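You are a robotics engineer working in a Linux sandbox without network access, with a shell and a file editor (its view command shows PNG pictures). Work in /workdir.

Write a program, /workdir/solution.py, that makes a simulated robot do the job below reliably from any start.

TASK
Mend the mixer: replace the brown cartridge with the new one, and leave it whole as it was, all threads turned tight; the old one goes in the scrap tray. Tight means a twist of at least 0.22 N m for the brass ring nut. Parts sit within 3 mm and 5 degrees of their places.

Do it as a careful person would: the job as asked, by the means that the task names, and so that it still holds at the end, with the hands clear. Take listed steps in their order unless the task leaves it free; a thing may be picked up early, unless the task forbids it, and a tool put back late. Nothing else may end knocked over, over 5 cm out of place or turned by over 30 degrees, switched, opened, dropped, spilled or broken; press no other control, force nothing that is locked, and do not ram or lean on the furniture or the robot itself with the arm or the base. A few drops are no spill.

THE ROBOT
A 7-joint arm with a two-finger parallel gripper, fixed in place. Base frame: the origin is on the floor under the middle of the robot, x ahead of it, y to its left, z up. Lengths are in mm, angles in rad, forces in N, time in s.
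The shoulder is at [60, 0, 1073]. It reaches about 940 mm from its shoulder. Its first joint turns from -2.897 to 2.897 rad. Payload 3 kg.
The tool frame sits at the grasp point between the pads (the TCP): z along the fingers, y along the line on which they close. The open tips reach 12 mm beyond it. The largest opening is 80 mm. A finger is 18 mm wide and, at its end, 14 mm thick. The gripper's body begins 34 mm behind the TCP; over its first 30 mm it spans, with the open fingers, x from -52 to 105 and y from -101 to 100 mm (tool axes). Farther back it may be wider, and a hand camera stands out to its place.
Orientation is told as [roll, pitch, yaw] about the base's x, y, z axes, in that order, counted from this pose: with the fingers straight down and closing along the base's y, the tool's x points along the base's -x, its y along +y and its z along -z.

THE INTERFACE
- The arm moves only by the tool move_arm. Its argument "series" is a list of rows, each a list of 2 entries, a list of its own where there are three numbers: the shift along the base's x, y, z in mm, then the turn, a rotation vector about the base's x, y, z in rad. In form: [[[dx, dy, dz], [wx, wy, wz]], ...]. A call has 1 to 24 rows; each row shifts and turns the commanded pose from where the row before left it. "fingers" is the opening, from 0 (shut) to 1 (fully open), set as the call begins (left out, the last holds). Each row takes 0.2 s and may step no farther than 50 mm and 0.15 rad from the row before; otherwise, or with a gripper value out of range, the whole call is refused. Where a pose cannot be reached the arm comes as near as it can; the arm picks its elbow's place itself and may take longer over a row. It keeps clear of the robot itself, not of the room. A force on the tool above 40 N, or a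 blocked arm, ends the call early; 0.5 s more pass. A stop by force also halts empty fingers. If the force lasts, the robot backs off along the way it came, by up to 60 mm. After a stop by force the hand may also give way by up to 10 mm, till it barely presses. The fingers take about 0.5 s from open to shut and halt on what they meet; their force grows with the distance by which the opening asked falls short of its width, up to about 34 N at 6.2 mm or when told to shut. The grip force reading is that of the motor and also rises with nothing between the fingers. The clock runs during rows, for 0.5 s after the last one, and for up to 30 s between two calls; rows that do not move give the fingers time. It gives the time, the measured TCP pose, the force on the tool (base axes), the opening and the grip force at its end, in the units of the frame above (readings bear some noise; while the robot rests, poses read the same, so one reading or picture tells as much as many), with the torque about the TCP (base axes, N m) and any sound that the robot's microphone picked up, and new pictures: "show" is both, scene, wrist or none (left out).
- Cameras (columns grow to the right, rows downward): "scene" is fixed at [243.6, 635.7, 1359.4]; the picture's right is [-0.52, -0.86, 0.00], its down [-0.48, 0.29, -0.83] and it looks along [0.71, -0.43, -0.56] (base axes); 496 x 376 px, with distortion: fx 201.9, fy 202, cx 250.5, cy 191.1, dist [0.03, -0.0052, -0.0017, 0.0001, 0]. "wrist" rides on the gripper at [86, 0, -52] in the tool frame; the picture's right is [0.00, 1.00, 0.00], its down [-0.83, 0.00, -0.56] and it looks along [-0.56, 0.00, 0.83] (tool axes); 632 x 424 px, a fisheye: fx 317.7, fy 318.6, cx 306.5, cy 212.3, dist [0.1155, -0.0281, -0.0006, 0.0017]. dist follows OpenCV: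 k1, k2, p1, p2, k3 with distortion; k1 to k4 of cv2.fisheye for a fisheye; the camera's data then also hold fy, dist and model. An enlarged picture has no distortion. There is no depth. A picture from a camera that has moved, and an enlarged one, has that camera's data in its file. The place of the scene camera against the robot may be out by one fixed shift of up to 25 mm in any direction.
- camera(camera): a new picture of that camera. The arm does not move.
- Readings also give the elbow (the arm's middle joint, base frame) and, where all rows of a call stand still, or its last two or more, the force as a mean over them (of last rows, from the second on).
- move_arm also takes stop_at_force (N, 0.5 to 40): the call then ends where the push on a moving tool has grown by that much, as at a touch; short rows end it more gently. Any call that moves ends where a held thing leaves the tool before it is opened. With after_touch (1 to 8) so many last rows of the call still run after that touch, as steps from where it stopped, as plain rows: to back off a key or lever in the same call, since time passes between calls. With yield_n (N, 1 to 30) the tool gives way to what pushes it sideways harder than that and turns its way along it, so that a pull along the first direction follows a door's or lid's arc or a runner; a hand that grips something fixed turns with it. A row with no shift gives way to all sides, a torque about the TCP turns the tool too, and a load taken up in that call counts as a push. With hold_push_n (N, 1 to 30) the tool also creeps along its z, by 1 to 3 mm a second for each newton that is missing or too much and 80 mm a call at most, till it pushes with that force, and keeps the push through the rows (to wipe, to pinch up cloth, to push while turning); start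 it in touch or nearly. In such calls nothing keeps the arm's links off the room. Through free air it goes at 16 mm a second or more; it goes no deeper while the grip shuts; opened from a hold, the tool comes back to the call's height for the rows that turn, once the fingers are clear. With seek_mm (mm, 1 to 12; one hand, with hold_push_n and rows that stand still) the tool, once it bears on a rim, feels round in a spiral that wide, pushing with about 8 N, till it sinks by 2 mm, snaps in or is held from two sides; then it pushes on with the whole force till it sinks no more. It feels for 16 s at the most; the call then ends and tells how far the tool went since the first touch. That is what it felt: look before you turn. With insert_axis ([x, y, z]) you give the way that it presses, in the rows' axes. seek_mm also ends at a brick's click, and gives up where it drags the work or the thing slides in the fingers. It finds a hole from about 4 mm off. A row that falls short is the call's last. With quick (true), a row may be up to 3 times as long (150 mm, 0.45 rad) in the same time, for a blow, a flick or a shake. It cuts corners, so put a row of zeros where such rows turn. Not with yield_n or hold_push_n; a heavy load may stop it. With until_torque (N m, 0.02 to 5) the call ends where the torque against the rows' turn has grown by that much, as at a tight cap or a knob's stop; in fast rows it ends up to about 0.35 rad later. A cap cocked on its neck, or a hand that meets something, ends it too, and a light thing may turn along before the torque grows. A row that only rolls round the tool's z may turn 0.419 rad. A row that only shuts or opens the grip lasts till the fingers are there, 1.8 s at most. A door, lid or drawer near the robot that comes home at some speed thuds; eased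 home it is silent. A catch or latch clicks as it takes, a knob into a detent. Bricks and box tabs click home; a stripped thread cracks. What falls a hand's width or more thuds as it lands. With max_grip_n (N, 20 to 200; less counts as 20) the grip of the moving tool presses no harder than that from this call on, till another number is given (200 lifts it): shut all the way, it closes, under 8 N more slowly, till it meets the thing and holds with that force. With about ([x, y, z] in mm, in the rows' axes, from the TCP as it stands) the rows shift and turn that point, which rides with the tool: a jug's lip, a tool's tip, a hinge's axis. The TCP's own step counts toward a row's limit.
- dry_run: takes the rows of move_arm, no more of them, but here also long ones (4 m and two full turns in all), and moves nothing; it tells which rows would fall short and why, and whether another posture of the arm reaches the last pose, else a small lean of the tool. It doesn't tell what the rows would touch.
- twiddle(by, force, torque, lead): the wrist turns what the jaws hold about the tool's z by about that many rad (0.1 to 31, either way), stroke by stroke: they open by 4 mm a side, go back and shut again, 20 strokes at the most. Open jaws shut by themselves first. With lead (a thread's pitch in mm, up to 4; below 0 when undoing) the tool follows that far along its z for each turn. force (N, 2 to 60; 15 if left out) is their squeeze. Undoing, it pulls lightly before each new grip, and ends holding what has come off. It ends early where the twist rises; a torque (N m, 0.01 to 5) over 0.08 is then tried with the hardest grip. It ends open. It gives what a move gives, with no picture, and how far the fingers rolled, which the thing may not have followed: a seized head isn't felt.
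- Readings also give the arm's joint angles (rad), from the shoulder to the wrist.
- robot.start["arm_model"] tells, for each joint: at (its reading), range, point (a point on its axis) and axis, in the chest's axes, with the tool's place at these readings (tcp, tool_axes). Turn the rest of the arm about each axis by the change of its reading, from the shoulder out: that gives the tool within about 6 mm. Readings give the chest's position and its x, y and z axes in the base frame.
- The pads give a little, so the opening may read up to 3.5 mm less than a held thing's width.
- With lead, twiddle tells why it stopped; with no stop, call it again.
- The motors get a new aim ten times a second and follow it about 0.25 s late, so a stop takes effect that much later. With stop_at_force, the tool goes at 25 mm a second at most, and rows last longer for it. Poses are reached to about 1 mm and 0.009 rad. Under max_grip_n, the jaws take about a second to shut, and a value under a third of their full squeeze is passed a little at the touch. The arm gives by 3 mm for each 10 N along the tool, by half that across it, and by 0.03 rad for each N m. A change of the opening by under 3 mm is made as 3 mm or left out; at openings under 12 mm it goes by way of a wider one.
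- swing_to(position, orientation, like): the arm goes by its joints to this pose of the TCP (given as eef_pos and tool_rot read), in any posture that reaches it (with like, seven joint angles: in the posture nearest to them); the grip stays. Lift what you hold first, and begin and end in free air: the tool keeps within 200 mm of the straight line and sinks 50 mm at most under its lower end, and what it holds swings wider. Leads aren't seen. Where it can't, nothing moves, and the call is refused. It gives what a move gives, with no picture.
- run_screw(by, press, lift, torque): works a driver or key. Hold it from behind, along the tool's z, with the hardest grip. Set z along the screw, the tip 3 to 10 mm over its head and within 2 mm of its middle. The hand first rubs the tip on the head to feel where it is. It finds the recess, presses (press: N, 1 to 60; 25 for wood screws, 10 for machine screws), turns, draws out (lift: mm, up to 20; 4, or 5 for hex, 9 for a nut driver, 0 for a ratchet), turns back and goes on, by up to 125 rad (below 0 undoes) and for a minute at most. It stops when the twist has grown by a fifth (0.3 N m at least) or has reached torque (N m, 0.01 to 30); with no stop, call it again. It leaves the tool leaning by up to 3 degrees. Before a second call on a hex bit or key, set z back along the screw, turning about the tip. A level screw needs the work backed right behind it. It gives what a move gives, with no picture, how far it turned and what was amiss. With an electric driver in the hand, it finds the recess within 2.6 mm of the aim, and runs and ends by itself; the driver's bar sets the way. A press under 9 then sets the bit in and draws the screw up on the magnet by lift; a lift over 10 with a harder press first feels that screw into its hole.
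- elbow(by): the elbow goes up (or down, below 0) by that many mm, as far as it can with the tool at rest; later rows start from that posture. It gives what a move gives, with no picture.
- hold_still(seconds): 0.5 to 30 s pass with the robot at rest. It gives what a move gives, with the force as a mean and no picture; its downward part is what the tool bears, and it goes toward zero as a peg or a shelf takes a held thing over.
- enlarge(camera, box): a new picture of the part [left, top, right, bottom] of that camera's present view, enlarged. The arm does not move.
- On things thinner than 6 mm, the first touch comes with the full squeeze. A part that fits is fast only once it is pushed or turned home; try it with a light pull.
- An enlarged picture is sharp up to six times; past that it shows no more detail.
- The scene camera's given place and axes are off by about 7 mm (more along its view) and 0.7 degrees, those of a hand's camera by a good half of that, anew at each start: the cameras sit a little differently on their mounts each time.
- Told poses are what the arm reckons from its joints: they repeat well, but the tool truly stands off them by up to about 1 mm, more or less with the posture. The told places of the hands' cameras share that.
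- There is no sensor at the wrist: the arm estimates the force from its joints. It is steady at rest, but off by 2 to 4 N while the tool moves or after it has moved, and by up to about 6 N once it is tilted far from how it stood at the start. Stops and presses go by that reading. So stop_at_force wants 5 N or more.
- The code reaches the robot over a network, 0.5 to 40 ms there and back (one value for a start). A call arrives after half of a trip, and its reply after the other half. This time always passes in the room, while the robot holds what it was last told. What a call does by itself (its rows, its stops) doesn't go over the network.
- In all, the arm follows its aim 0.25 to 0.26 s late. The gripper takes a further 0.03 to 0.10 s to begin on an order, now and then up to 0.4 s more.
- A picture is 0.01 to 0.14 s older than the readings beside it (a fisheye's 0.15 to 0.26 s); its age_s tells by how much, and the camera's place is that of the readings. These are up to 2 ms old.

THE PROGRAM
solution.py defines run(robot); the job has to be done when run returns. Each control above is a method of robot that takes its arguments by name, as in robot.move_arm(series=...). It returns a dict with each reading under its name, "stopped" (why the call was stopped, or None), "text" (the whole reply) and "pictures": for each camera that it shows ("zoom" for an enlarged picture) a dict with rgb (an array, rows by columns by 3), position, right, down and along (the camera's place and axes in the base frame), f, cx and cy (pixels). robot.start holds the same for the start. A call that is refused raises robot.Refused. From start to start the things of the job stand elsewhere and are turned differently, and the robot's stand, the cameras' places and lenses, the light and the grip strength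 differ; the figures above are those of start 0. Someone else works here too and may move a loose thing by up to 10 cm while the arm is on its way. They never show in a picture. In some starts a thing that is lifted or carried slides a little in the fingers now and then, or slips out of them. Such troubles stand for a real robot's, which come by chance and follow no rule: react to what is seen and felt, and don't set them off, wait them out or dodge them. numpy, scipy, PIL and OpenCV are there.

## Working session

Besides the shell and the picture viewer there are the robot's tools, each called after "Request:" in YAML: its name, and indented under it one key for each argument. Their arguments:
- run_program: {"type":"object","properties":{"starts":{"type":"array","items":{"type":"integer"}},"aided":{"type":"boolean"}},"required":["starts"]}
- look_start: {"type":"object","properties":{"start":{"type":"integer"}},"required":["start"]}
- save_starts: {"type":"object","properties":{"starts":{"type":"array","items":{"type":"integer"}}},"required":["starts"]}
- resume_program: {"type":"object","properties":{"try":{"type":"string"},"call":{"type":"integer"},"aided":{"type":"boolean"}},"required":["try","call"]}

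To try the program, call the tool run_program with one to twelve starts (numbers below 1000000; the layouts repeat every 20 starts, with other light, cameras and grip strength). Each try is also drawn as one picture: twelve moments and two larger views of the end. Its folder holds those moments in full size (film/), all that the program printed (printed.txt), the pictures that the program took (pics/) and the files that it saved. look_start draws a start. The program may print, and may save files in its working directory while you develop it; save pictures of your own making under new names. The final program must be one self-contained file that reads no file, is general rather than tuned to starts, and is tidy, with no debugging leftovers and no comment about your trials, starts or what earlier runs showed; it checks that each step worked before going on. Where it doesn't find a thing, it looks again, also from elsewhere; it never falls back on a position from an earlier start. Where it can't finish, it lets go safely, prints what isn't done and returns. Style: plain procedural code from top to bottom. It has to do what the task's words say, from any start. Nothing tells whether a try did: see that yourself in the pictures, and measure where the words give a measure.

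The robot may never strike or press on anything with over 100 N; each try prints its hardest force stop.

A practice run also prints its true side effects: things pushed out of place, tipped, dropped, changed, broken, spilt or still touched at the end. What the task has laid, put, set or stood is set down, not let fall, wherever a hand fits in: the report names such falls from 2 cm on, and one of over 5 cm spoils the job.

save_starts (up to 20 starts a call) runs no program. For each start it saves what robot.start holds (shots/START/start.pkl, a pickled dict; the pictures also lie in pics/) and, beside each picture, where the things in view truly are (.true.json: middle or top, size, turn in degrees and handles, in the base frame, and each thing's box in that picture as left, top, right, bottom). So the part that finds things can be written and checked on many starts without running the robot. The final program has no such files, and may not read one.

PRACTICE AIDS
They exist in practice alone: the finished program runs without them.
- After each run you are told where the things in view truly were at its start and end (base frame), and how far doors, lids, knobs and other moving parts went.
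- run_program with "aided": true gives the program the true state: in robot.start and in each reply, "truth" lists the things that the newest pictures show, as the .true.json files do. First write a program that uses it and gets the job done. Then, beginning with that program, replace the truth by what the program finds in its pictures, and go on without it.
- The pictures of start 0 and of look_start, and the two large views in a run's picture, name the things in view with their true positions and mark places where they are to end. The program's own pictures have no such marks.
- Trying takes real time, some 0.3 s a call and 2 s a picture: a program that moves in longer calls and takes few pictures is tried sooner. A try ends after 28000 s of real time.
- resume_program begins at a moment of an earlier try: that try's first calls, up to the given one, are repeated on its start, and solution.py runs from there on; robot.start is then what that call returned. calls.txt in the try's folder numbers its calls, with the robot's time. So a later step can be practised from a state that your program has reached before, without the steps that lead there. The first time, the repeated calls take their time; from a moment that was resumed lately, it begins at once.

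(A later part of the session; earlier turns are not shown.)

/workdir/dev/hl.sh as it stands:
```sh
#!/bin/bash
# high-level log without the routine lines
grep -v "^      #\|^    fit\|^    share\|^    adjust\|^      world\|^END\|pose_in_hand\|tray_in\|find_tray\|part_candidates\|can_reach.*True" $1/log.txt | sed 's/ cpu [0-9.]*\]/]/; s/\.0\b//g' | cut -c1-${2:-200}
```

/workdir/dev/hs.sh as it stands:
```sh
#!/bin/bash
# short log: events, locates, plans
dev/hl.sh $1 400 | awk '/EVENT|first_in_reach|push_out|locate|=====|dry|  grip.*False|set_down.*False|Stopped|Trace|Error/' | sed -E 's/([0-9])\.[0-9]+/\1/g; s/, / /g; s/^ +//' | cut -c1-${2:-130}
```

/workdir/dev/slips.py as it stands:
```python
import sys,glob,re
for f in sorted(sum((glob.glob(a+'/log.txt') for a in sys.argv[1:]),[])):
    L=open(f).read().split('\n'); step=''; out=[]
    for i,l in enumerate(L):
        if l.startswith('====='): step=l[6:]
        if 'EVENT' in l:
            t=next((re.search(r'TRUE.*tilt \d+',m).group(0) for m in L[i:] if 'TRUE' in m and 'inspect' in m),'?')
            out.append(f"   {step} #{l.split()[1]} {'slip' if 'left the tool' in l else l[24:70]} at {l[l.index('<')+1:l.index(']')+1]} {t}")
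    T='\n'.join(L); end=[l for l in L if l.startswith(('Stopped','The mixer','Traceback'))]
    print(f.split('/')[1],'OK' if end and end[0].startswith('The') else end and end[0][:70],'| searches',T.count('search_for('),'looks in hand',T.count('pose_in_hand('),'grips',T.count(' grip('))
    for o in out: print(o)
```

```bash
cd /workdir; python dev/slips.py 'runs/038*' | cut -c1-150; dev/hs.sh runs/038_start107 150 | grep -v ^dry | head -30
```

```text
038_start101 OK | searches 9 looks in hand 9 grips 21
   take_off lever #34 slip at [-0.4, -0.6, 156.5] TRUE [-51.1, 76.7, -6.0] yaw 133 tilt 87
   take_off lever #193 slip at [-63.4, -352.7, 76.8] TRUE [-15.6, -240.5, -5.0] yaw 120 tilt 177
   take_off lever #289 slip at [-62.6, 400.5, 165.7] TRUE [-25.9, 200.4, -23.0] yaw -67 tilt 24
   take_off nut #404 slip at [-128.3, 287.1, 165.3] TRUE [-126.9, 289.2, -0.0] yaw -72 tilt 0
   put_on ring #569 slip at [-79.6, 368.1, 25.8] TRUE [-79.7, 367.8, -0.0] yaw 1 tilt 0
   put_on ring #580 slip at [-79.2, 368.6, 138.2] TRUE [-83.2, 365.6, -0.0] yaw 1 tilt 0
   put_on ring #592 slip at [-1.3, 0.0, 164.2] TRUE [56.5, 150.2, -2.0] yaw 54 tilt 166
   put_on lever #677 slip at [-63.7, -305.8, 115.1] TRUE [-82.1, -335.0, -0.0] yaw -155 tilt 0
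038_start102 OK | searches 2 looks in hand 11 grips 14
   scrap old cartridge #136 slip at [-128.7, -117.6, 176.8] TRUE [-84.5, -168.7, -5.1] yaw -100 tilt 90
038_start103 OK | searches 0 looks in hand 11 grips 10
   put_on nut #254 ow 1: the force on the tool passed its limit a at [-0.7, 0.1, 92.4] TRUE [-0.7, -0.2, 76.2] yaw -52 tilt 0
038_start104 OK | searches 1 looks in hand 10 grips 12
   put_on nut #215 slip at [-64.0, 422.8, 32.1] TRUE [-66.0, 429.2, -0.6] yaw -46 tilt 0
038_start105 OK | searches 0 looks in hand 11 grips 10
038_start106 OK | searches 0 looks in hand 11 grips 10
038_start107 Stopped because the lever was not found. Not done: take off the lever, | searches 4 looks in hand 1 grips 6
   take_off lever #39 slip at [30.7, 144.3, 87.2] TRUE [83.9, 287.1, -11.4] yaw -1 tilt 87
   take_off lever #58 slip at [51.5, 247.2, 165.4] TRUE [82.5, 363.8, -5.4] yaw 147 tilt 177
   take_off lever #154 slip at [16.0, 224.2, 165.4] TRUE [152.9, -226.1, -21.4] yaw 174 tilt 21
038_start108 OK | searches 0 looks in hand 10 grips 10
038_start109 OK | searches 0 looks in hand 10 grips 10
038_start110 OK | searches 0 looks in hand 10 grips 10
038_start111 OK | searches 0 looks in hand 10 grips 10
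038_start112 OK | searches 0 looks in hand 10 grips 10
===== survey bench
locate(new cartridge) -> <[-121 81 0] [0 0 0]> TRUE [-122 82 -0] yaw 59 tilt 0 [#29]
===== take_off lever
EVENT 39 stopped in row 1: the held thing left the tool; the commanded pose is  <[30 144 87] [-0 0 -0]>
set_down(lever <[32 144 0] [0 0 0]> <[0 -0 -20] [-0 0 0]>) -> False [#41]
locate(lever) -> <[80 265 19] [86 -8 -69]> TRUE [83 287 -11] yaw -1 tilt 87 [#50]
first_in_reach() -> (<[75 263 20] [-0 -0 17]> 40) [#51]
EVENT 58 stopped in row 5: the held thing left the tool; the commanded pose is  <[51 247 165] [-0 -0 47]>
set_down(lever <[15 227 11] [34 -2 10]> <[6 0 -0] [86 -8 -86]>) -> False [#62]
locate(lever) -> <[130 331 27] [180 3 -33]> TRUE [82 363 -5] yaw 147 tilt 177 [#72]
first_in_reach() -> (<[130 330 28] [0 -35 56]> 40) [#73]
locate(lever) -> <[-4 272 19] [86 -8 4]> TRUE [-22 282 -11] yaw 72 tilt 87 [#95]
first_in_reach() -> (<[-4 266 20] [-0 -0 90]> 40) [#96]
locate(lever) -> <[13 154 27] [180 3 -13]> TRUE [-43 168 -5] yaw 167 tilt 177 [#121]
first_in_reach() -> (<[13 154 28] [0 -35 -103]> 40) [#122]
locate(lever) -> <[3 273 19] [-86 -8 -171]> TRUE [18 287 -11] yaw 121 tilt 87 [#145]
first_in_reach() -> (<[4 267 20] [0 -0 101]> 40) [#146]
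EVENT 154 stopped in row 9: the held thing left the tool; the commanded pose is  <[16 224 165] [-0 52 91]>
set_down(lever <[16 227 11] [-34 -2 173]> <[6 -0 -0] [-86 -8 87]>) -> False [#157]
Stopped because the lever was not found. Not done: take off the lever take off the dome take off the ring take off the nut scrap the old cartridge put
```

```bash
cd /workdir && dev/hs.sh runs/038_start101 120 | grep -v "^dry\|=====" | sed -n '1,52p'
```

```text
locate(new cartridge) -> <[-131 80 0] [0 0 -0]> TRUE [-132 80 -0] yaw -56 tilt 0 [#29]
EVENT 34 stopped in row 10: the held thing left the tool; the commanded pose is <[-0 -0 156] [-0 0 0]>
locate(lever) -> <[-56 71 19] [-86 -8 -178]> TRUE [-51 76 -6] yaw 133 tilt 87 [#55]
first_in_reach() -> None [#55]
first_in_reach() -> (<[-93 39 39] [0 0 -44]> <[-55 58 -740] [0 0 45]>) [#56]
push_out(lever) -> None [#63]
locate(lever) -> <[-55 73 19] [-86 -8 177]> TRUE [-49 78 -6] yaw 128 tilt 87 [#68]
first_in_reach() -> None [#68]
first_in_reach() -> (<[-16 83 39] [0 0 -67]> <[-55 60 -740] [0 0 -157]>) [#69]
push_out(lever) -> None [#76]
locate(lever) -> <[-87 52 19] [-86 -8 -159]> TRUE [-80 60 -6] yaw 150 tilt 87 [#81]
first_in_reach() -> None [#81]
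first_in_reach() -> (<[-51 68 39] [0 0 -67]> <[-82 39 -740] [0 0 -157]>) [#82]
push_out(lever) -> None [#89]
locate(lever) -> <[-117 30 18] [-85 1 -150]> TRUE [-112 38 -6] yaw 161 tilt 87 [#94]
first_in_reach() -> None [#94]
first_in_reach() -> (<[-134 -20 38] [0 0 -22]> <[-110 18 -740] [0 0 67]>) [#95]
push_out(lever) -> None [#102]
locate(lever) -> <[-96 61 16] [-86 -6 -172]> TRUE [-88 67 -6] yaw 138 tilt 87 [#107]
locate(new cartridge) -> <[-115 147 0] [0 0 -0]> TRUE [-116 147 -0] yaw -60 tilt 0 [#114]
first_in_reach() -> None [#114]
first_in_reach() -> (<[-59 69 36] [0 0 -67]> <[-94 48 -740] [0 0 -179]>) [#115]
push_out(lever) -> None [#122]
locate(lever) -> <[-120 50 19] [-86 -8 -162]> TRUE [-112 58 -6] yaw 148 tilt 87 [#131]
first_in_reach() -> None [#131]
first_in_reach() -> (<[-120 -7 21] [0 -17 0]> <[-116 37 -740] [0 0 112]>) [#132]
push_out(lever) -> None [#140]
locate(lever) -> <[-111 74 19] [-86 -8 174]> TRUE [-101 77 -6] yaw 125 tilt 87 [#150]
first_in_reach() -> None [#150]
first_in_reach() -> (<[-62 67 39] [0 0 -67]> <[-112 60 -740] [0 0 -179]>) [#151]
push_out(lever) -> None [#158]
locate(lever) -> <[-138 61 19] [-86 -8 -160]> TRUE [-126 76 -11] yaw 131 tilt 87 [#167]
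first_in_reach() -> None [#167]
first_in_reach() -> (<[-120 16 39] [0 0 -44]> <[-134 49 -740] [0 0 112]>) [#168]
push_out(lever) -> None [#175]
locate(lever) -> <[-143 100 19] [-86 -8 -175]> TRUE [-128 112 -11] yaw 117 tilt 87 [#180]
first_in_reach() -> (<[-143 98 20] [0 26 -84]> 40) [#181]
EVENT 193 stopped in row 1: the held thing left the tool; the commanded pose is  <[-63 -352 76] [-0 -34 56]>
set_down(lever <[-64 -352 8] [-25 -2 -41]> <[-1 0 -1] [-60 -6 -94]>) -> False [#197]
locate(lever) -> <[13 -289 27] [180 3 -61]> TRUE [-15 -240 -5] yaw 120 tilt 177 [#207]
first_in_reach() -> (<[13 -290 28] [0 -35 28]> 40) [#208]
locate(lever) -> <[-83 447 19] [86 -8 30]> TRUE [-103 447 -11] yaw 99 tilt 87 [#230]
first_in_reach() -> (<[-80 442 20] [0 -0 118]> 40) [#231]
locate(lever) -> <[-28 337 27] [180 3 17]> TRUE [-83 318 -5] yaw -162 tilt 177 [#256]
first_in_reach() -> (<[-27 337 28] [0 -35 -72]> 40) [#257]
locate(lever) -> <[-77 453 17] [-85 -7 -144]> TRUE [-70 470 -11] yaw 147 tilt 87 [#280]
first_in_reach() -> (<[-76 451 17] [0 -8 123]> 40) [#281]
EVENT 289 stopped in row 8: the held thing left the tool; the commanded pose is  <[-62 400 165] [0 51 119]>
set_down(lever <[-64 400 8] [-24 -4 -156]> <[1 0 -0] [-76 -7 90]>) -> False [#292]
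locate(lever) -> <[-23 197 6] [0 -23 -67]> TRUE [-25 200 -23] yaw -67 tilt 24 [#302]
first_in_reach() -> (<[-26 203 19] [0 34 107]> 40) [#303]
locate(lever) -> <[-64 -306 0] [0 0 -112]> TRUE [-64 -306 -0] yaw -112 tilt 0 [#321]
```

```bash
cd /workdir && ls && ls src dev dev/keep && wc -l src/*.py && cat dev/build.sh
```

```text
dev
pics
runs
shots
solution.py
src
start0
dev:
ba.py
ba0.py
base.py
build.sh
ed.py
hl.sh
hs.sh
keep
key.py
lib.py
meas.py
mont.py
moved.py
ov.py
refit.py
rz.py
show.py
slips.py
t1.py
t2.py
t_cal.py
t_cal2.py
t_grips.py
t_grips2.py
t_inspect.py
t_inspect2.py
t_map.py
t_plan.py
t_score.py
tq.py
tq2.sh
tq3.py
tq4.py
tune.py
tv.py
wrap.py
x_drop.py
x_drop2.py
x_probe.py
x_probe2.py

dev/keep:
solution_026_final.py
src_023
src_028
src_031
src_036
src_038

src:
10_head.py
20_arm.py
25_camera.py
30_fit.py
40_survey.py
50_locate.py
60_work.py
   81 src/10_head.py
  129 src/20_arm.py
   78 src/25_camera.py
  160 src/30_fit.py
  187 src/40_survey.py
  383 src/50_locate.py
  311 src/60_work.py
 1329 total
#!/bin/bash
cd /workdir; cat src/*.py > solution.py
[ "$1" = final ] || cat dev/wrap.py >> solution.py
[ -n "$2" ] && cat $2 >> solution.py
python -c "import solution" && wc -l solution.py; rm -rf __pycache__
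```

```bash
cd /workdir && cat src/10_head.py src/20_arm.py
```

```text
"""Mend the mixer: take it apart, swap the cartridge, and put it together again.

Lengths are in mm and angles in rad. A pose is a 4 x 4 matrix. A part's frame lies in the
middle of its underside with z up and x towards the back of the mixer, so the cartridge's key
points along +x and the lever's handle along -x. The hand's frame lies at the TCP; with the
fingers down its z points up, and the camera looks along its x, the heading.
"""
from itertools import islice, product
from types import SimpleNamespace

import cv2
import numpy as np
from scipy import ndimage
from scipy.optimize import least_squares, minimize
from scipy.spatial import KDTree
from scipy.spatial.transform import Rotation

# profile: the turned outline as (radius, height); rims: its corners that show as edges, and
# inner_rims: those that show once it has fallen; lobes: number and relative depth of the flutes;
# boxes, dots, handle (ends, half its flat width, radius of its edges): what is not round;
# symmetry: how often in a turn it is the same, 0 if round;
# seat: the underside above the bench when fitted; slack: how far above that it rests unpressed;
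# grip, width: the TCP above the underside and the opening that holds it there;
# waists: such pairs for a leaning hand, the best first; falls: the (roll, pitch) at which it can lie;
# steady: the tilt from which it drops back upright.
UPSIDE_DOWN, ON_ITS_SIDE = (np.pi, 0), (np.pi / 2, 0)
CARTRIDGE = dict(
    profile=[(0, 0), (17.2, 0.6), (17.2, 5.6), (17.6, 5.6), (17.5, 30.4), (17.0, 31.4), (12.5, 31.4),
             (12.5, 46.0), (11.55, 47.1), (0, 47.1)],
    rims=[1, 3, 4, 5, 7, 8], inner_rims=[], symmetry=1,
    boxes=[((-4.8, -4.8, 47), (4.8, 4.8, 68.5)), ((17.4, -2.9, 1.5), (20, 2.9, 25.5))],
    seat=58, slack=16, grip=60, width=9.9, waists=[(24, 35.5), (62, 12), (72, 12)],
    falls=[ON_ITS_SIDE], steady=0.25)
PARTS = {
    "lever": dict(
        profile=[(0, 0), (20.1, 0.3), (20.5, 20.0), (20.4, 24.0), (12.0, 26.3), (0, 27.0)],
        rims=[1, 3], inner_rims=[], symmetry=1, colour="chrome", dots=[(0, 5, 27.2), (0, -5, 27.2)],
        handle=((-20, 0, 22.3), (-76, 0, 28.7), (0, 8.5, 0), 2.5),
        seat=108, slack=4, grip=20, width=40.5, waists=[(height, 40.5) for height in (15, 6, 2, -1.5, 26)],
        falls=[(np.pi, 0.06), (1.51, -0.14), (-1.51, -0.14), (0, -0.35)], steady=0.7),
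    "dome": dict(
        profile=[(24.5, 0.4), (26.3, 0.4), (26.55, 20.3), (20.4, 31.85), (17.8, 31.85), (24.5, 18.0)],
        rims=[1, 2, 3, 4], inner_rims=[0, 5], symmetry=0, colour="chrome",
        seat=74, slack=4, grip=19, width=51.3, waists=[(17, 51.3), (25, 51.3)],
        falls=[UPSIDE_DOWN, ON_ITS_SIDE, (2.06, 0)], steady=0.7),
    "ring": dict(
        profile=[(13.3, 0.5), (16.6, 0.5), (16.6, 10.1), (13.3, 10.6)],
        rims=[1, 2, 3], inner_rims=[0], lobes=(16, 0.025), symmetry=16, colour="red",
        seat=92, slack=2, grip=14, width=32.7, waists=[(13, 32.7)], falls=[ON_ITS_SIDE], steady=0.7),
    "nut": dict(
        profile=[(20.8, 0.7), (23.8, 0.7), (24.0, 16.0), (23.5, 16.7), (12.95, 16.7), (12.95, 13.5),
                 (20.8, 13.5)],
        rims=[1, 2, 3, 4], inner_rims=[0, 5], symmetry=0, colour="brass",
        seat=76, slack=7, grip=17.5, width=47.3, waists=[(16, 47.3), (23, 47.3)],
        falls=[UPSIDE_DOWN, ON_ITS_SIDE], steady=0.7),
    "old cartridge": dict(CARTRIDGE, colour="brown"),
    "new cartridge": dict(CARTRIDGE, colour="blue"),
}
COVERS = ["lever", "dome", "ring", "nut"]
# The red and the blue dot on the lever and the four screws of the plate, in the mixer's frame.
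LANDMARKS = np.array([(0, 5, 135.2), (0, -5, 135.2), (34, 50, 6), (34, -50, 6), (-34, 50, 6), (-34, -50, 6)])
# The mixer without its parts.
BODY = dict(profile=[(25, 6), (25, 76), (20, 84)])
SPOUT = dict(boxes=[((-108, -14, 25), (-20, 14, 57))])
PLATE_CORNER = (45, 60, 6)
PLATE = dict(boxes=[((-45, -60, 0), PLATE_CORNER)])
TRAY_HEIGHT, TRAY_FLOOR = 26, 4
LEAFLET_SLOPE = 0.65
THREAD_PITCH = 1.5
TIGHT = 0.35         # N m, with a margin over the 0.22 asked for
STROKE = 1.2         # the hand turns the nut from this far to one side to as far to the other
TRAVEL = 165         # height of the TCP above the bench at which hand and load clear everything
PLAY = 22            # the fingers open this much wider than what they take
LEANS = (-0.61, 0.91)   # between these the hand's body stays above its fingertips
OVERHANG = 0.34      # at this lean nothing can rest on a finger
FINGER = ((-12, 16), (0, 21), (12, 26))   # from this z of the hand up, a finger is so thick
PALM = ((-105, -101, 34), (52, 101, 300))
CELL = 4             # of the bench's map
TRIES = 20


# ---------------------------------------------------------------- geometry

def pose(position, yaw=0.0, pitch=0.0, roll=0.0):
    result = np.eye(4)
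    result[:3, :3] = Rotation.from_euler("xyz", [roll, pitch, yaw]).as_matrix()
    result[:3, 3] = position
    return result


def raised(frame, height):
    return pose([0, 0, height]) @ frame


def drawn_back(hand, distance):
    return hand @ pose([0, 0, distance])


def yaw_of(frame):
    return np.arctan2(frame[1, 0], frame[0, 0])


def levelled(frame):
    return pose(frame[:3, 3], yaw_of(frame))


def is_upright(frame):
    return frame[2, 2] > np.cos(0.1)


def wrap(angle, period=2 * np.pi):
    return (angle + period / 2) % period - period / 2


def transform(frame, points):
    return np.asarray(points, float) @ frame[:3, :3].T + frame[:3, 3]


def relative(frame, other):
    return np.linalg.inv(frame) @ other


def span(reach, step):
    return np.arange(-reach, reach + step / 2, step)


# ---------------------------------------------------------------- moving the arm

def hand_pose(reading):
    return pose(reading["eef_pos"], *reading["tool_rot"][::-1])


def reach_to(job, frame):
    """Level distance and bearing of a pose from the shoulder."""
    x, y = frame[:2, 3] - job.shoulder[:2]
    return np.hypot(x, y), np.arctan2(y, x)


def wrist_turn(job, hand):
    """The heading against the arm's bearing, counted so that the last joint's stop lies at both ends."""
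    return wrap(yaw_of(hand) - reach_to(job, hand)[1] - 0.78) + 0.78


def rows_between(job, start, target, step, turn):
    """The rows that take the hand straight from pose to pose by steps and turns of at most that size."""
    ends = []
    for hand in (start, target):
        roll, pitch, _ = Rotation.from_matrix(hand[:3, :3]).as_euler("xyz")
        ends.append(np.r_[hand[:3, 3], reach_to(job, hand)[1] + wrist_turn(job, hand), pitch, roll])
    change = ends[1] - ends[0]
    count = int(np.ceil(max(np.linalg.norm(change[:3]) / step, np.linalg.norm(change[3:]) / turn) - 1e-6))
    path = [pose(point[:3], *point[3:]) for point in np.linspace(*ends, count + 1)]
    return [[(b[:3, 3] - a[:3, 3]).tolist(), Rotation.from_matrix(b[:3, :3] @ a[:3, :3].T).as_rotvec().tolist()]
            for a, b in zip(path, path[1:])]


def can_reach(job, hand):
    above = raised(drawn_back(hand, 40), job.mixer[2, 3] + TRAVEL - drawn_back(hand, 40)[2, 3])
    path = job.aim, levelled(above), above, hand
    rows = [row for start, end in zip(path, path[1:]) for row in rows_between(job, start, end, 100, 0.5)]
    return "would fall short" not in job.robot.dry_run(series=rows)


def move(job, target, step=45.0, turn=0.13, still=0, **options):
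    """Take the hand straight to a pose and rest there for so many rows; tell whether it got there."""
    rows = rows_between(job, job.aim, target, step, turn)
    rows += [[[0, 0, 0], [0, 0, 0]]] * max(still, 1 - len(rows))
    for first in range(0, len(rows), 24):
        job.reading = job.robot.move_arm(series=rows[first:first + 24], **options)
        job.heard += job.reading["text"].partition("heard:")[2].split("\n")[0]
        if job.reading["stopped"] or "out of reach" in job.reading["text"]:
            job.aim = hand_pose(job.reading)
            if "left the tool" in (job.reading["stopped"] or ""):
                job.slipped_at = job.aim
            return False
    job.aim = target
    return True


def settle(job, target, **options):
    """Move through free air, come to rest, and go on from where the hand truly stands."""
    arrived = move(job, target, still=2, **options)
    job.aim = hand_pose(job.reading)
    return arrived and np.linalg.norm(job.aim[:3, 3] - target[:3, 3]) < 5


def open_to(job, opening):
    move(job, job.aim, still=2, fingers=opening / 80)


def holds(job):
    return abs(job.reading["opening"] - job.width) < 2.8 and job.reading["gripper_force"] > 10


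def rise(job, **options):
    """Go straight up to the travelling height."""
    height = job.mixer[2, 3] + TRAVEL - job.aim[2, 3]
    return height < 5 or move(job, raised(job.aim, height), step=20, **options)


def travel(job, hand, height=TRAVEL, **options):
    """Go over the top of everything, with the fingers down on the way, to stand above a pose of the hand."""
    rise(job)
    above = raised(hand, job.mixer[2, 3] + height - hand[2, 3])
    for end in (job.aim, above):
        if end[2, 2] < np.cos(0.25):
            move(job, levelled(end), step=35)
    return settle(job, above, step=35, **options)
```

```bash
cd /workdir && cat src/60_work.py
```

```text
# ---------------------------------------------------------------- handling the parts

def shut(job):
    move(job, job.aim, still=5, fingers=0.0, max_grip_n=100)
    return holds(job)


def approach(job, hand, opening):
    """Bring the fingers, opened that wide, to stand ready before a pose; tell whether they got there."""
    travel(job, drawn_back(hand, 40), fingers=opening / 80)
    return settle(job, drawn_back(hand, 40), step=25 if is_upright(hand) else 10)


def grip(job, name, hand, width, play=PLAY):
    """Bring the open fingers down round a part of that width and shut them; tell whether they hold it."""
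    job.load, job.width, job.play = name, width, play
    if approach(job, hand, width + play) and move(job, hand, step=5, still=1, stop_at_force=12) and shut(job):
        return True
    job.missed_grips.append(hand)
    return False


def lift(job, slow_part):
    return move(job, drawn_back(job.aim, slow_part), step=3) and rise(job) and holds(job)


def let_go(job, under_handle=False):
    """Take the push off, open the fingers and rise; leaning fingers first draw back along themselves.

    From under the lever's handle they swing past upright instead, so that it slides off, and draw back level.
    """
    if job.reading["force"][2] > 6:
        move(job, raised(job.aim, job.reading["force"][2] / 2.5), step=5)
    open_to(job, job.width + job.play)
    if under_handle:
        level = levelled(job.aim)
        side = np.sign(job.aim[:3, 2] @ level[:3, 0])
        for back in (0, 40):
            move(job, level @ pose([back * side, 0, 1], pitch=-OVERHANG * side), step=5)
    elif not is_upright(job.aim):
        move(job, drawn_back(job.aim, 40), step=5)
    rise(job)


def set_down(job, name, spot, held):
    """Lower the held part on to a spot until it touches, and let go; tell whether it rests there."""
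    hand, rests = spot @ np.linalg.inv(held), False
    if holds(job) and move(job, raised(hand, 70), step=25):
        settle(job, raised(hand, 16), step=5, stop_at_force=15)
    if holds(job):
        job.places[name] = spot
        if move(job, raised(hand, -12), step=2.5, stop_at_force=7) and holds(job):
            raise RuntimeError(f"there is nothing to stand the {name} on")
        rests = holds(job) and abs(job.aim[2, 3] - hand[2, 3]) < 6
    let_go(job, under_handle=name == "lever" and spot[2, 2] > 0.7 and abs(held[1, 0]) > 0.8)
    return rests


def push_out(job, name):
    """Push a part that cannot be gripped into the open with the shut fingers."""
    choice = first_in_reach(job, free_pushes(job, name))
    if choice is None:
        raise RuntimeError(f"the {name} lies where the hand cannot get at it")
    hand, way = choice
    job.pushes.append(way)
    if approach(job, hand, 0) and move(job, hand, step=5, still=1, stop_at_force=10):
        move(job, pose(45 * way[:3, 0]) @ hand, step=4, stop_at_force=12)
        job.places[name] = pose(0.85 * (job.aim[:3, 3] - hand[:3, 3])) @ job.places[name]
        move(job, pose(-4 * way[:3, 0]) @ job.aim, step=4)
    move(job, drawn_back(job.aim, 40), step=8)
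    rise(job)


def set_right(job, name):
    """Move a fallen or hemmed-in part into the open, and turn it towards upright as far as the hand can lean."""
    part, choice = PARTS[name], choose_leaning_grip(job, name)
    if choice is None:
        push_out(job, name)
        return
    held = relative(choice[0], job.places[name])
    if not (grip(job, name, *choice, PLAY / 2) and lift(job, 30)):
        let_go(job)
        return
    lean, tilt = righting_lean(part, held)
    point = choose_spot(job, name, [lean, -OVERHANG * np.sign(lean)] if tilt < part["steady"] else LEANS)
    spot = pose(point[:3, 3], reach_to(job, point)[1] + np.pi / 2, lean) @ held
    spot = raised(spot, point[2, 3] - transform(spot, surface_points(part))[:, 2].min())
    travel(job, spot @ np.linalg.inv(held))
    set_down(job, name, spot, held)


def check_neighbours(job, name):
    """Look again at the loose parts that lie close to this one, as it may have pushed them."""
    for other, place in job.places.items():
        if other != name and not is_on_mixer(job, place):
            if distances(points_of(job, name), points_of(job, other)).min() < 20:
                locate(job, other)


def pick_up(job, name):
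    """Lift the upright part and return its yaw against the hand; None if that failed or it had to be set right."""
    check_neighbours(job, name)
    part, place = PARTS[name], job.places[name]
    on_mixer = is_on_mixer(job, place)
    if "cartridge" in name and is_upright(place) and not on_mixer:
        place = find_key(job, place)
    hand = choose_grip(job, name, place) if is_upright(place) else None
    if hand is None:
        set_right(job, name)
        return None
    taken = unscrew_nut(job) if name == "nut" and on_mixer else grip(job, name, hand, part["width"])
    if taken and lift(job, 28 if on_mixer else 12):
        yaw = wrap(yaw_of(place) - yaw_of(hand))
        return 0.0 if not part["symmetry"] else yaw if abs(yaw) < 1.7 else wrap(yaw, 2 * np.pi / part["symmetry"])
    let_go(job)
    return None


def park(job, name, yaw):
    """Stand the held part on a free spot of the bench; tell whether that worked."""
    spot = choose_spot(job, name)
    if name != "lever":
        spot = spot @ pose([0, 0, 0], yaw)
    travel(job, spot @ pose([0, 0, 0], -yaw))
    return holds(job) and set_down(job, name, spot, pose_in_hand(job, name, yaw))


def regrip_nut(job, turn, rise_of_nut):
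    """Open, swing the hand to that turn against the mixer, and grip the nut again."""
    hand = job.homes["nut"] @ pose([0, 0, PARTS["nut"]["grip"] + rise_of_nut], turn)
    open_to(job, job.width + job.play)
    settle(job, raised(hand, 2))
    settle(job, hand)
    return shut(job)


def turn_nut(job, angle, speed, shift=0.0, **options):
    """Turn the held nut about the mixer's axis, following its thread and shifted along it."""
    screw = pose([0, 0, angle / (2 * np.pi) * THREAD_PITCH + shift], angle)
    return move(job, job.mixer @ screw @ relative(job.mixer, job.aim), turn=speed, **options)


def unscrew_nut(job):
    """Undo the nut stroke by stroke, under a light pull, until it comes away in the fingers."""
    height = max(job.places["nut"][2, 3] - job.homes["nut"][2, 3], 0)
    hand = job.homes["nut"] @ pose([0, 0, PARTS["nut"]["grip"] + height], -STROKE)
    if not grip(job, "nut", hand, PARTS["nut"]["width"]):
        return False
    for _ in range(16):
        move(job, raised(job.aim, 3.5), step=2)
        turn_nut(job, 2 * STROKE, 0.1)
        if not holds(job):
            return False
        height = min(height + STROKE / np.pi * THREAD_PITCH, 4.5)
        if job.reading["force"][2] > -4 and move(job, raised(job.aim, 10), step=2, stop_at_force=10):
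            return True
        if not regrip_nut(job, -STROKE, height):
            return False
    raise RuntimeError("the nut does not come off")


def finish_nut(job):
    """Turn the nut on in small steps until it resists firmly, open, and return the twist that falls away."""
    twists = [0.0]
    while len(twists) < 9 and min(twists[-2:]) < 1.3 * TIGHT:
        turn_nut(job, -0.03, 0.03, still=1)
        twists.append(job.reading["torque"][2])
    open_to(job, job.width + job.play)
    return twists[-1] - job.reading["torque"][2]


def tighten_nut(job):
    """Screw the nut that rests on the thread down, stroke by stroke, until it is tight; tell whether it got so."""
    turned = 0.0
    for _ in range(40):
        move(job, raised(job.aim, -2), step=2)
        before = yaw_of(relative(job.mixer, job.aim))
        ran_freely = turn_nut(job, min(-STROKE - before, 0), 0.1 if turned < 4 * np.pi else 0.05, until_torque=0.25)
        if not ran_freely and finish_nut(job) > TIGHT:
            return True
        turned += before - yaw_of(relative(job.mixer, job.aim))
        if turned > 12 * np.pi or not regrip_nut(job, STROKE, max(3 - turned / (2 * np.pi) * THREAD_PITCH, 0)):
            break
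    return False


def lower_into_place(job, name, yaw):
    """Lower the held part on to its seat, a little aside if it catches; return the hand's seated height, or None."""
    home = job.homes[name]
    for x, y in ((0, 0), (0, 0), (1, 0), (-1, 0), (0, 1), (0, -1), (2, 0), (-2, 0)):
        travel(job, home @ pose([0, 0, 0], -yaw))
        if not holds(job):
            return None
        job.places[name] = home
        hand = home @ np.linalg.inv(pose_in_hand(job, name, yaw)) @ pose([x, y, 0])
        if settle(job, raised(hand, 33), step=15) and settle(job, raised(hand, 30)):
            move(job, raised(hand, -5), step=2.5, stop_at_force=9)
        if not holds(job):
            return None
        if job.reading["eef_pos"][2] - hand[2, 3] < PARTS[name]["slack"]:
            return hand[2, 3]
    return None


def press_home(job, name, height):
    """Push the held part down until it snaps in or bears firmly; tell whether it reached its seat."""
    for _ in range(20):
        if "snap" in job.heard or np.linalg.norm(job.reading["force"]) > 33:
            break
        if not move(job, raised(job.aim, -2), step=1):
            break
    return holds(job) and ("snap" in job.heard or job.reading["eef_pos"][2] - height < 2)


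def install(job, name, yaw):
    """Bring the held part to the mixer and make it fast there; tell whether it felt right."""
    job.heard = ""
    height = lower_into_place(job, name, yaw)
    if height is None:
        if rise(job) and holds(job):
            park(job, name, yaw)
        return False
    seated = tighten_nut(job) if name == "nut" else name == "ring" or press_home(job, name, height)
    let_go(job)
    return seated


# ---------------------------------------------------------------- the steps of the job

def survey(job, _):
    find_mixer(job)
    job.homes = {name: raised(job.mixer, part["seat"]) for name, part in PARTS.items()}
    job.places = {name: job.homes[name] for name in COVERS + ["old cartridge"]}
    map_bench(job)


def take_off(job, name):
    if name == "ring":
        job.homes[name] = job.homes[name] @ pose([0, 0, 0], yaw_of(relative(job.mixer, locate(job, name))))
        job.places[name] = job.homes[name]
    for _ in range(TRIES):
        yaw = pick_up(job, name)
        if yaw is not None and park(job, name, yaw):
            return
        place = locate(job, name)
        if is_upright(place) and not is_on_mixer(job, place) and not is_in_tray(job, place):
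            return
    raise RuntimeError(f"the {name} does not come off")


def scrap(job, name):
    for attempt in range(TRIES):
        yaw, was_set_down = pick_up(job, name), False
        if yaw is not None:
            job.bore_is_free = True
            job.tray = find_tray(job)
            if holds(job):
                held = pose_in_hand(job, name, yaw)
                spot = choose_tray_spot(job, held)
                travel(job, spot @ np.linalg.inv(held))
                was_set_down = set_down(job, name, spot, held)
                job.tray = find_tray(job)
        if is_in_tray(job, locate(job, name)) and (was_set_down or attempt > 3):
            return
    raise RuntimeError(f"the {name} is not in the tray")


def put_on(job, name):
    locate(job, name)
    for _ in range(TRIES):
        yaw = pick_up(job, name)
        felt_right = yaw is not None and install(job, name, yaw)
        offset = relative(job.homes[name], locate(job, name))[:3, 3]
        if felt_right and np.linalg.norm(offset) < 2.5:
            return
    raise RuntimeError(f"the {name} does not go home")


def give_up(job):
    """Stand what is held on the bench if that can be done, and leave the hand open and clear."""
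    try:
        if holds(job) and rise(job, stop_at_force=15):
            park(job, job.load, 0.0)
    except Exception:
        move(job, raised(job.aim, job.mixer[2, 3] + 14 - job.aim[2, 3]), step=5, stop_at_force=7)
    open_to(job, 80)
    if job.mixer is not None:
        rise(job)


def run(robot):
    start = robot.start
    lens = dict(start["pictures"]["wrist"], frame=camera_pose(start["pictures"]["wrist"]))
    job = SimpleNamespace(
        robot=robot, reading=start, aim=hand_pose(start), heard="", lens=lens, mount=np.eye(4),
        camera_in_hand=relative(hand_pose(start), lens["frame"]),
        shoulder=np.add(start["chest position"], start["arm_model"]["point"][0]),
        mixer=None, tray=None, leaflet=np.empty((0, 3)), places={}, bore_is_free=False,
        load=None, width=np.inf, play=PLAY, slipped_at=None, missed_grips=[], pushes=[])
    steps = ([(survey, "bench")] + [(take_off, name) for name in COVERS] + [(scrap, "old cartridge")]
             + [(put_on, name) for name in ["new cartridge"] + COVERS[::-1]])
    for index, (step, name) in enumerate(steps):
        try:
            step(job, name)
        except Exception as trouble:
            give_up(job)
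            left = ", ".join(f"{step.__name__.replace('_', ' ')} the {name}" for step, name in steps[index:])
            print(f"Stopped because {trouble}. Not done: {left}.")
            return
    settle(job, raised(job.aim, 60))
    print("The mixer is mended and the old cartridge is in the scrap tray.")
```

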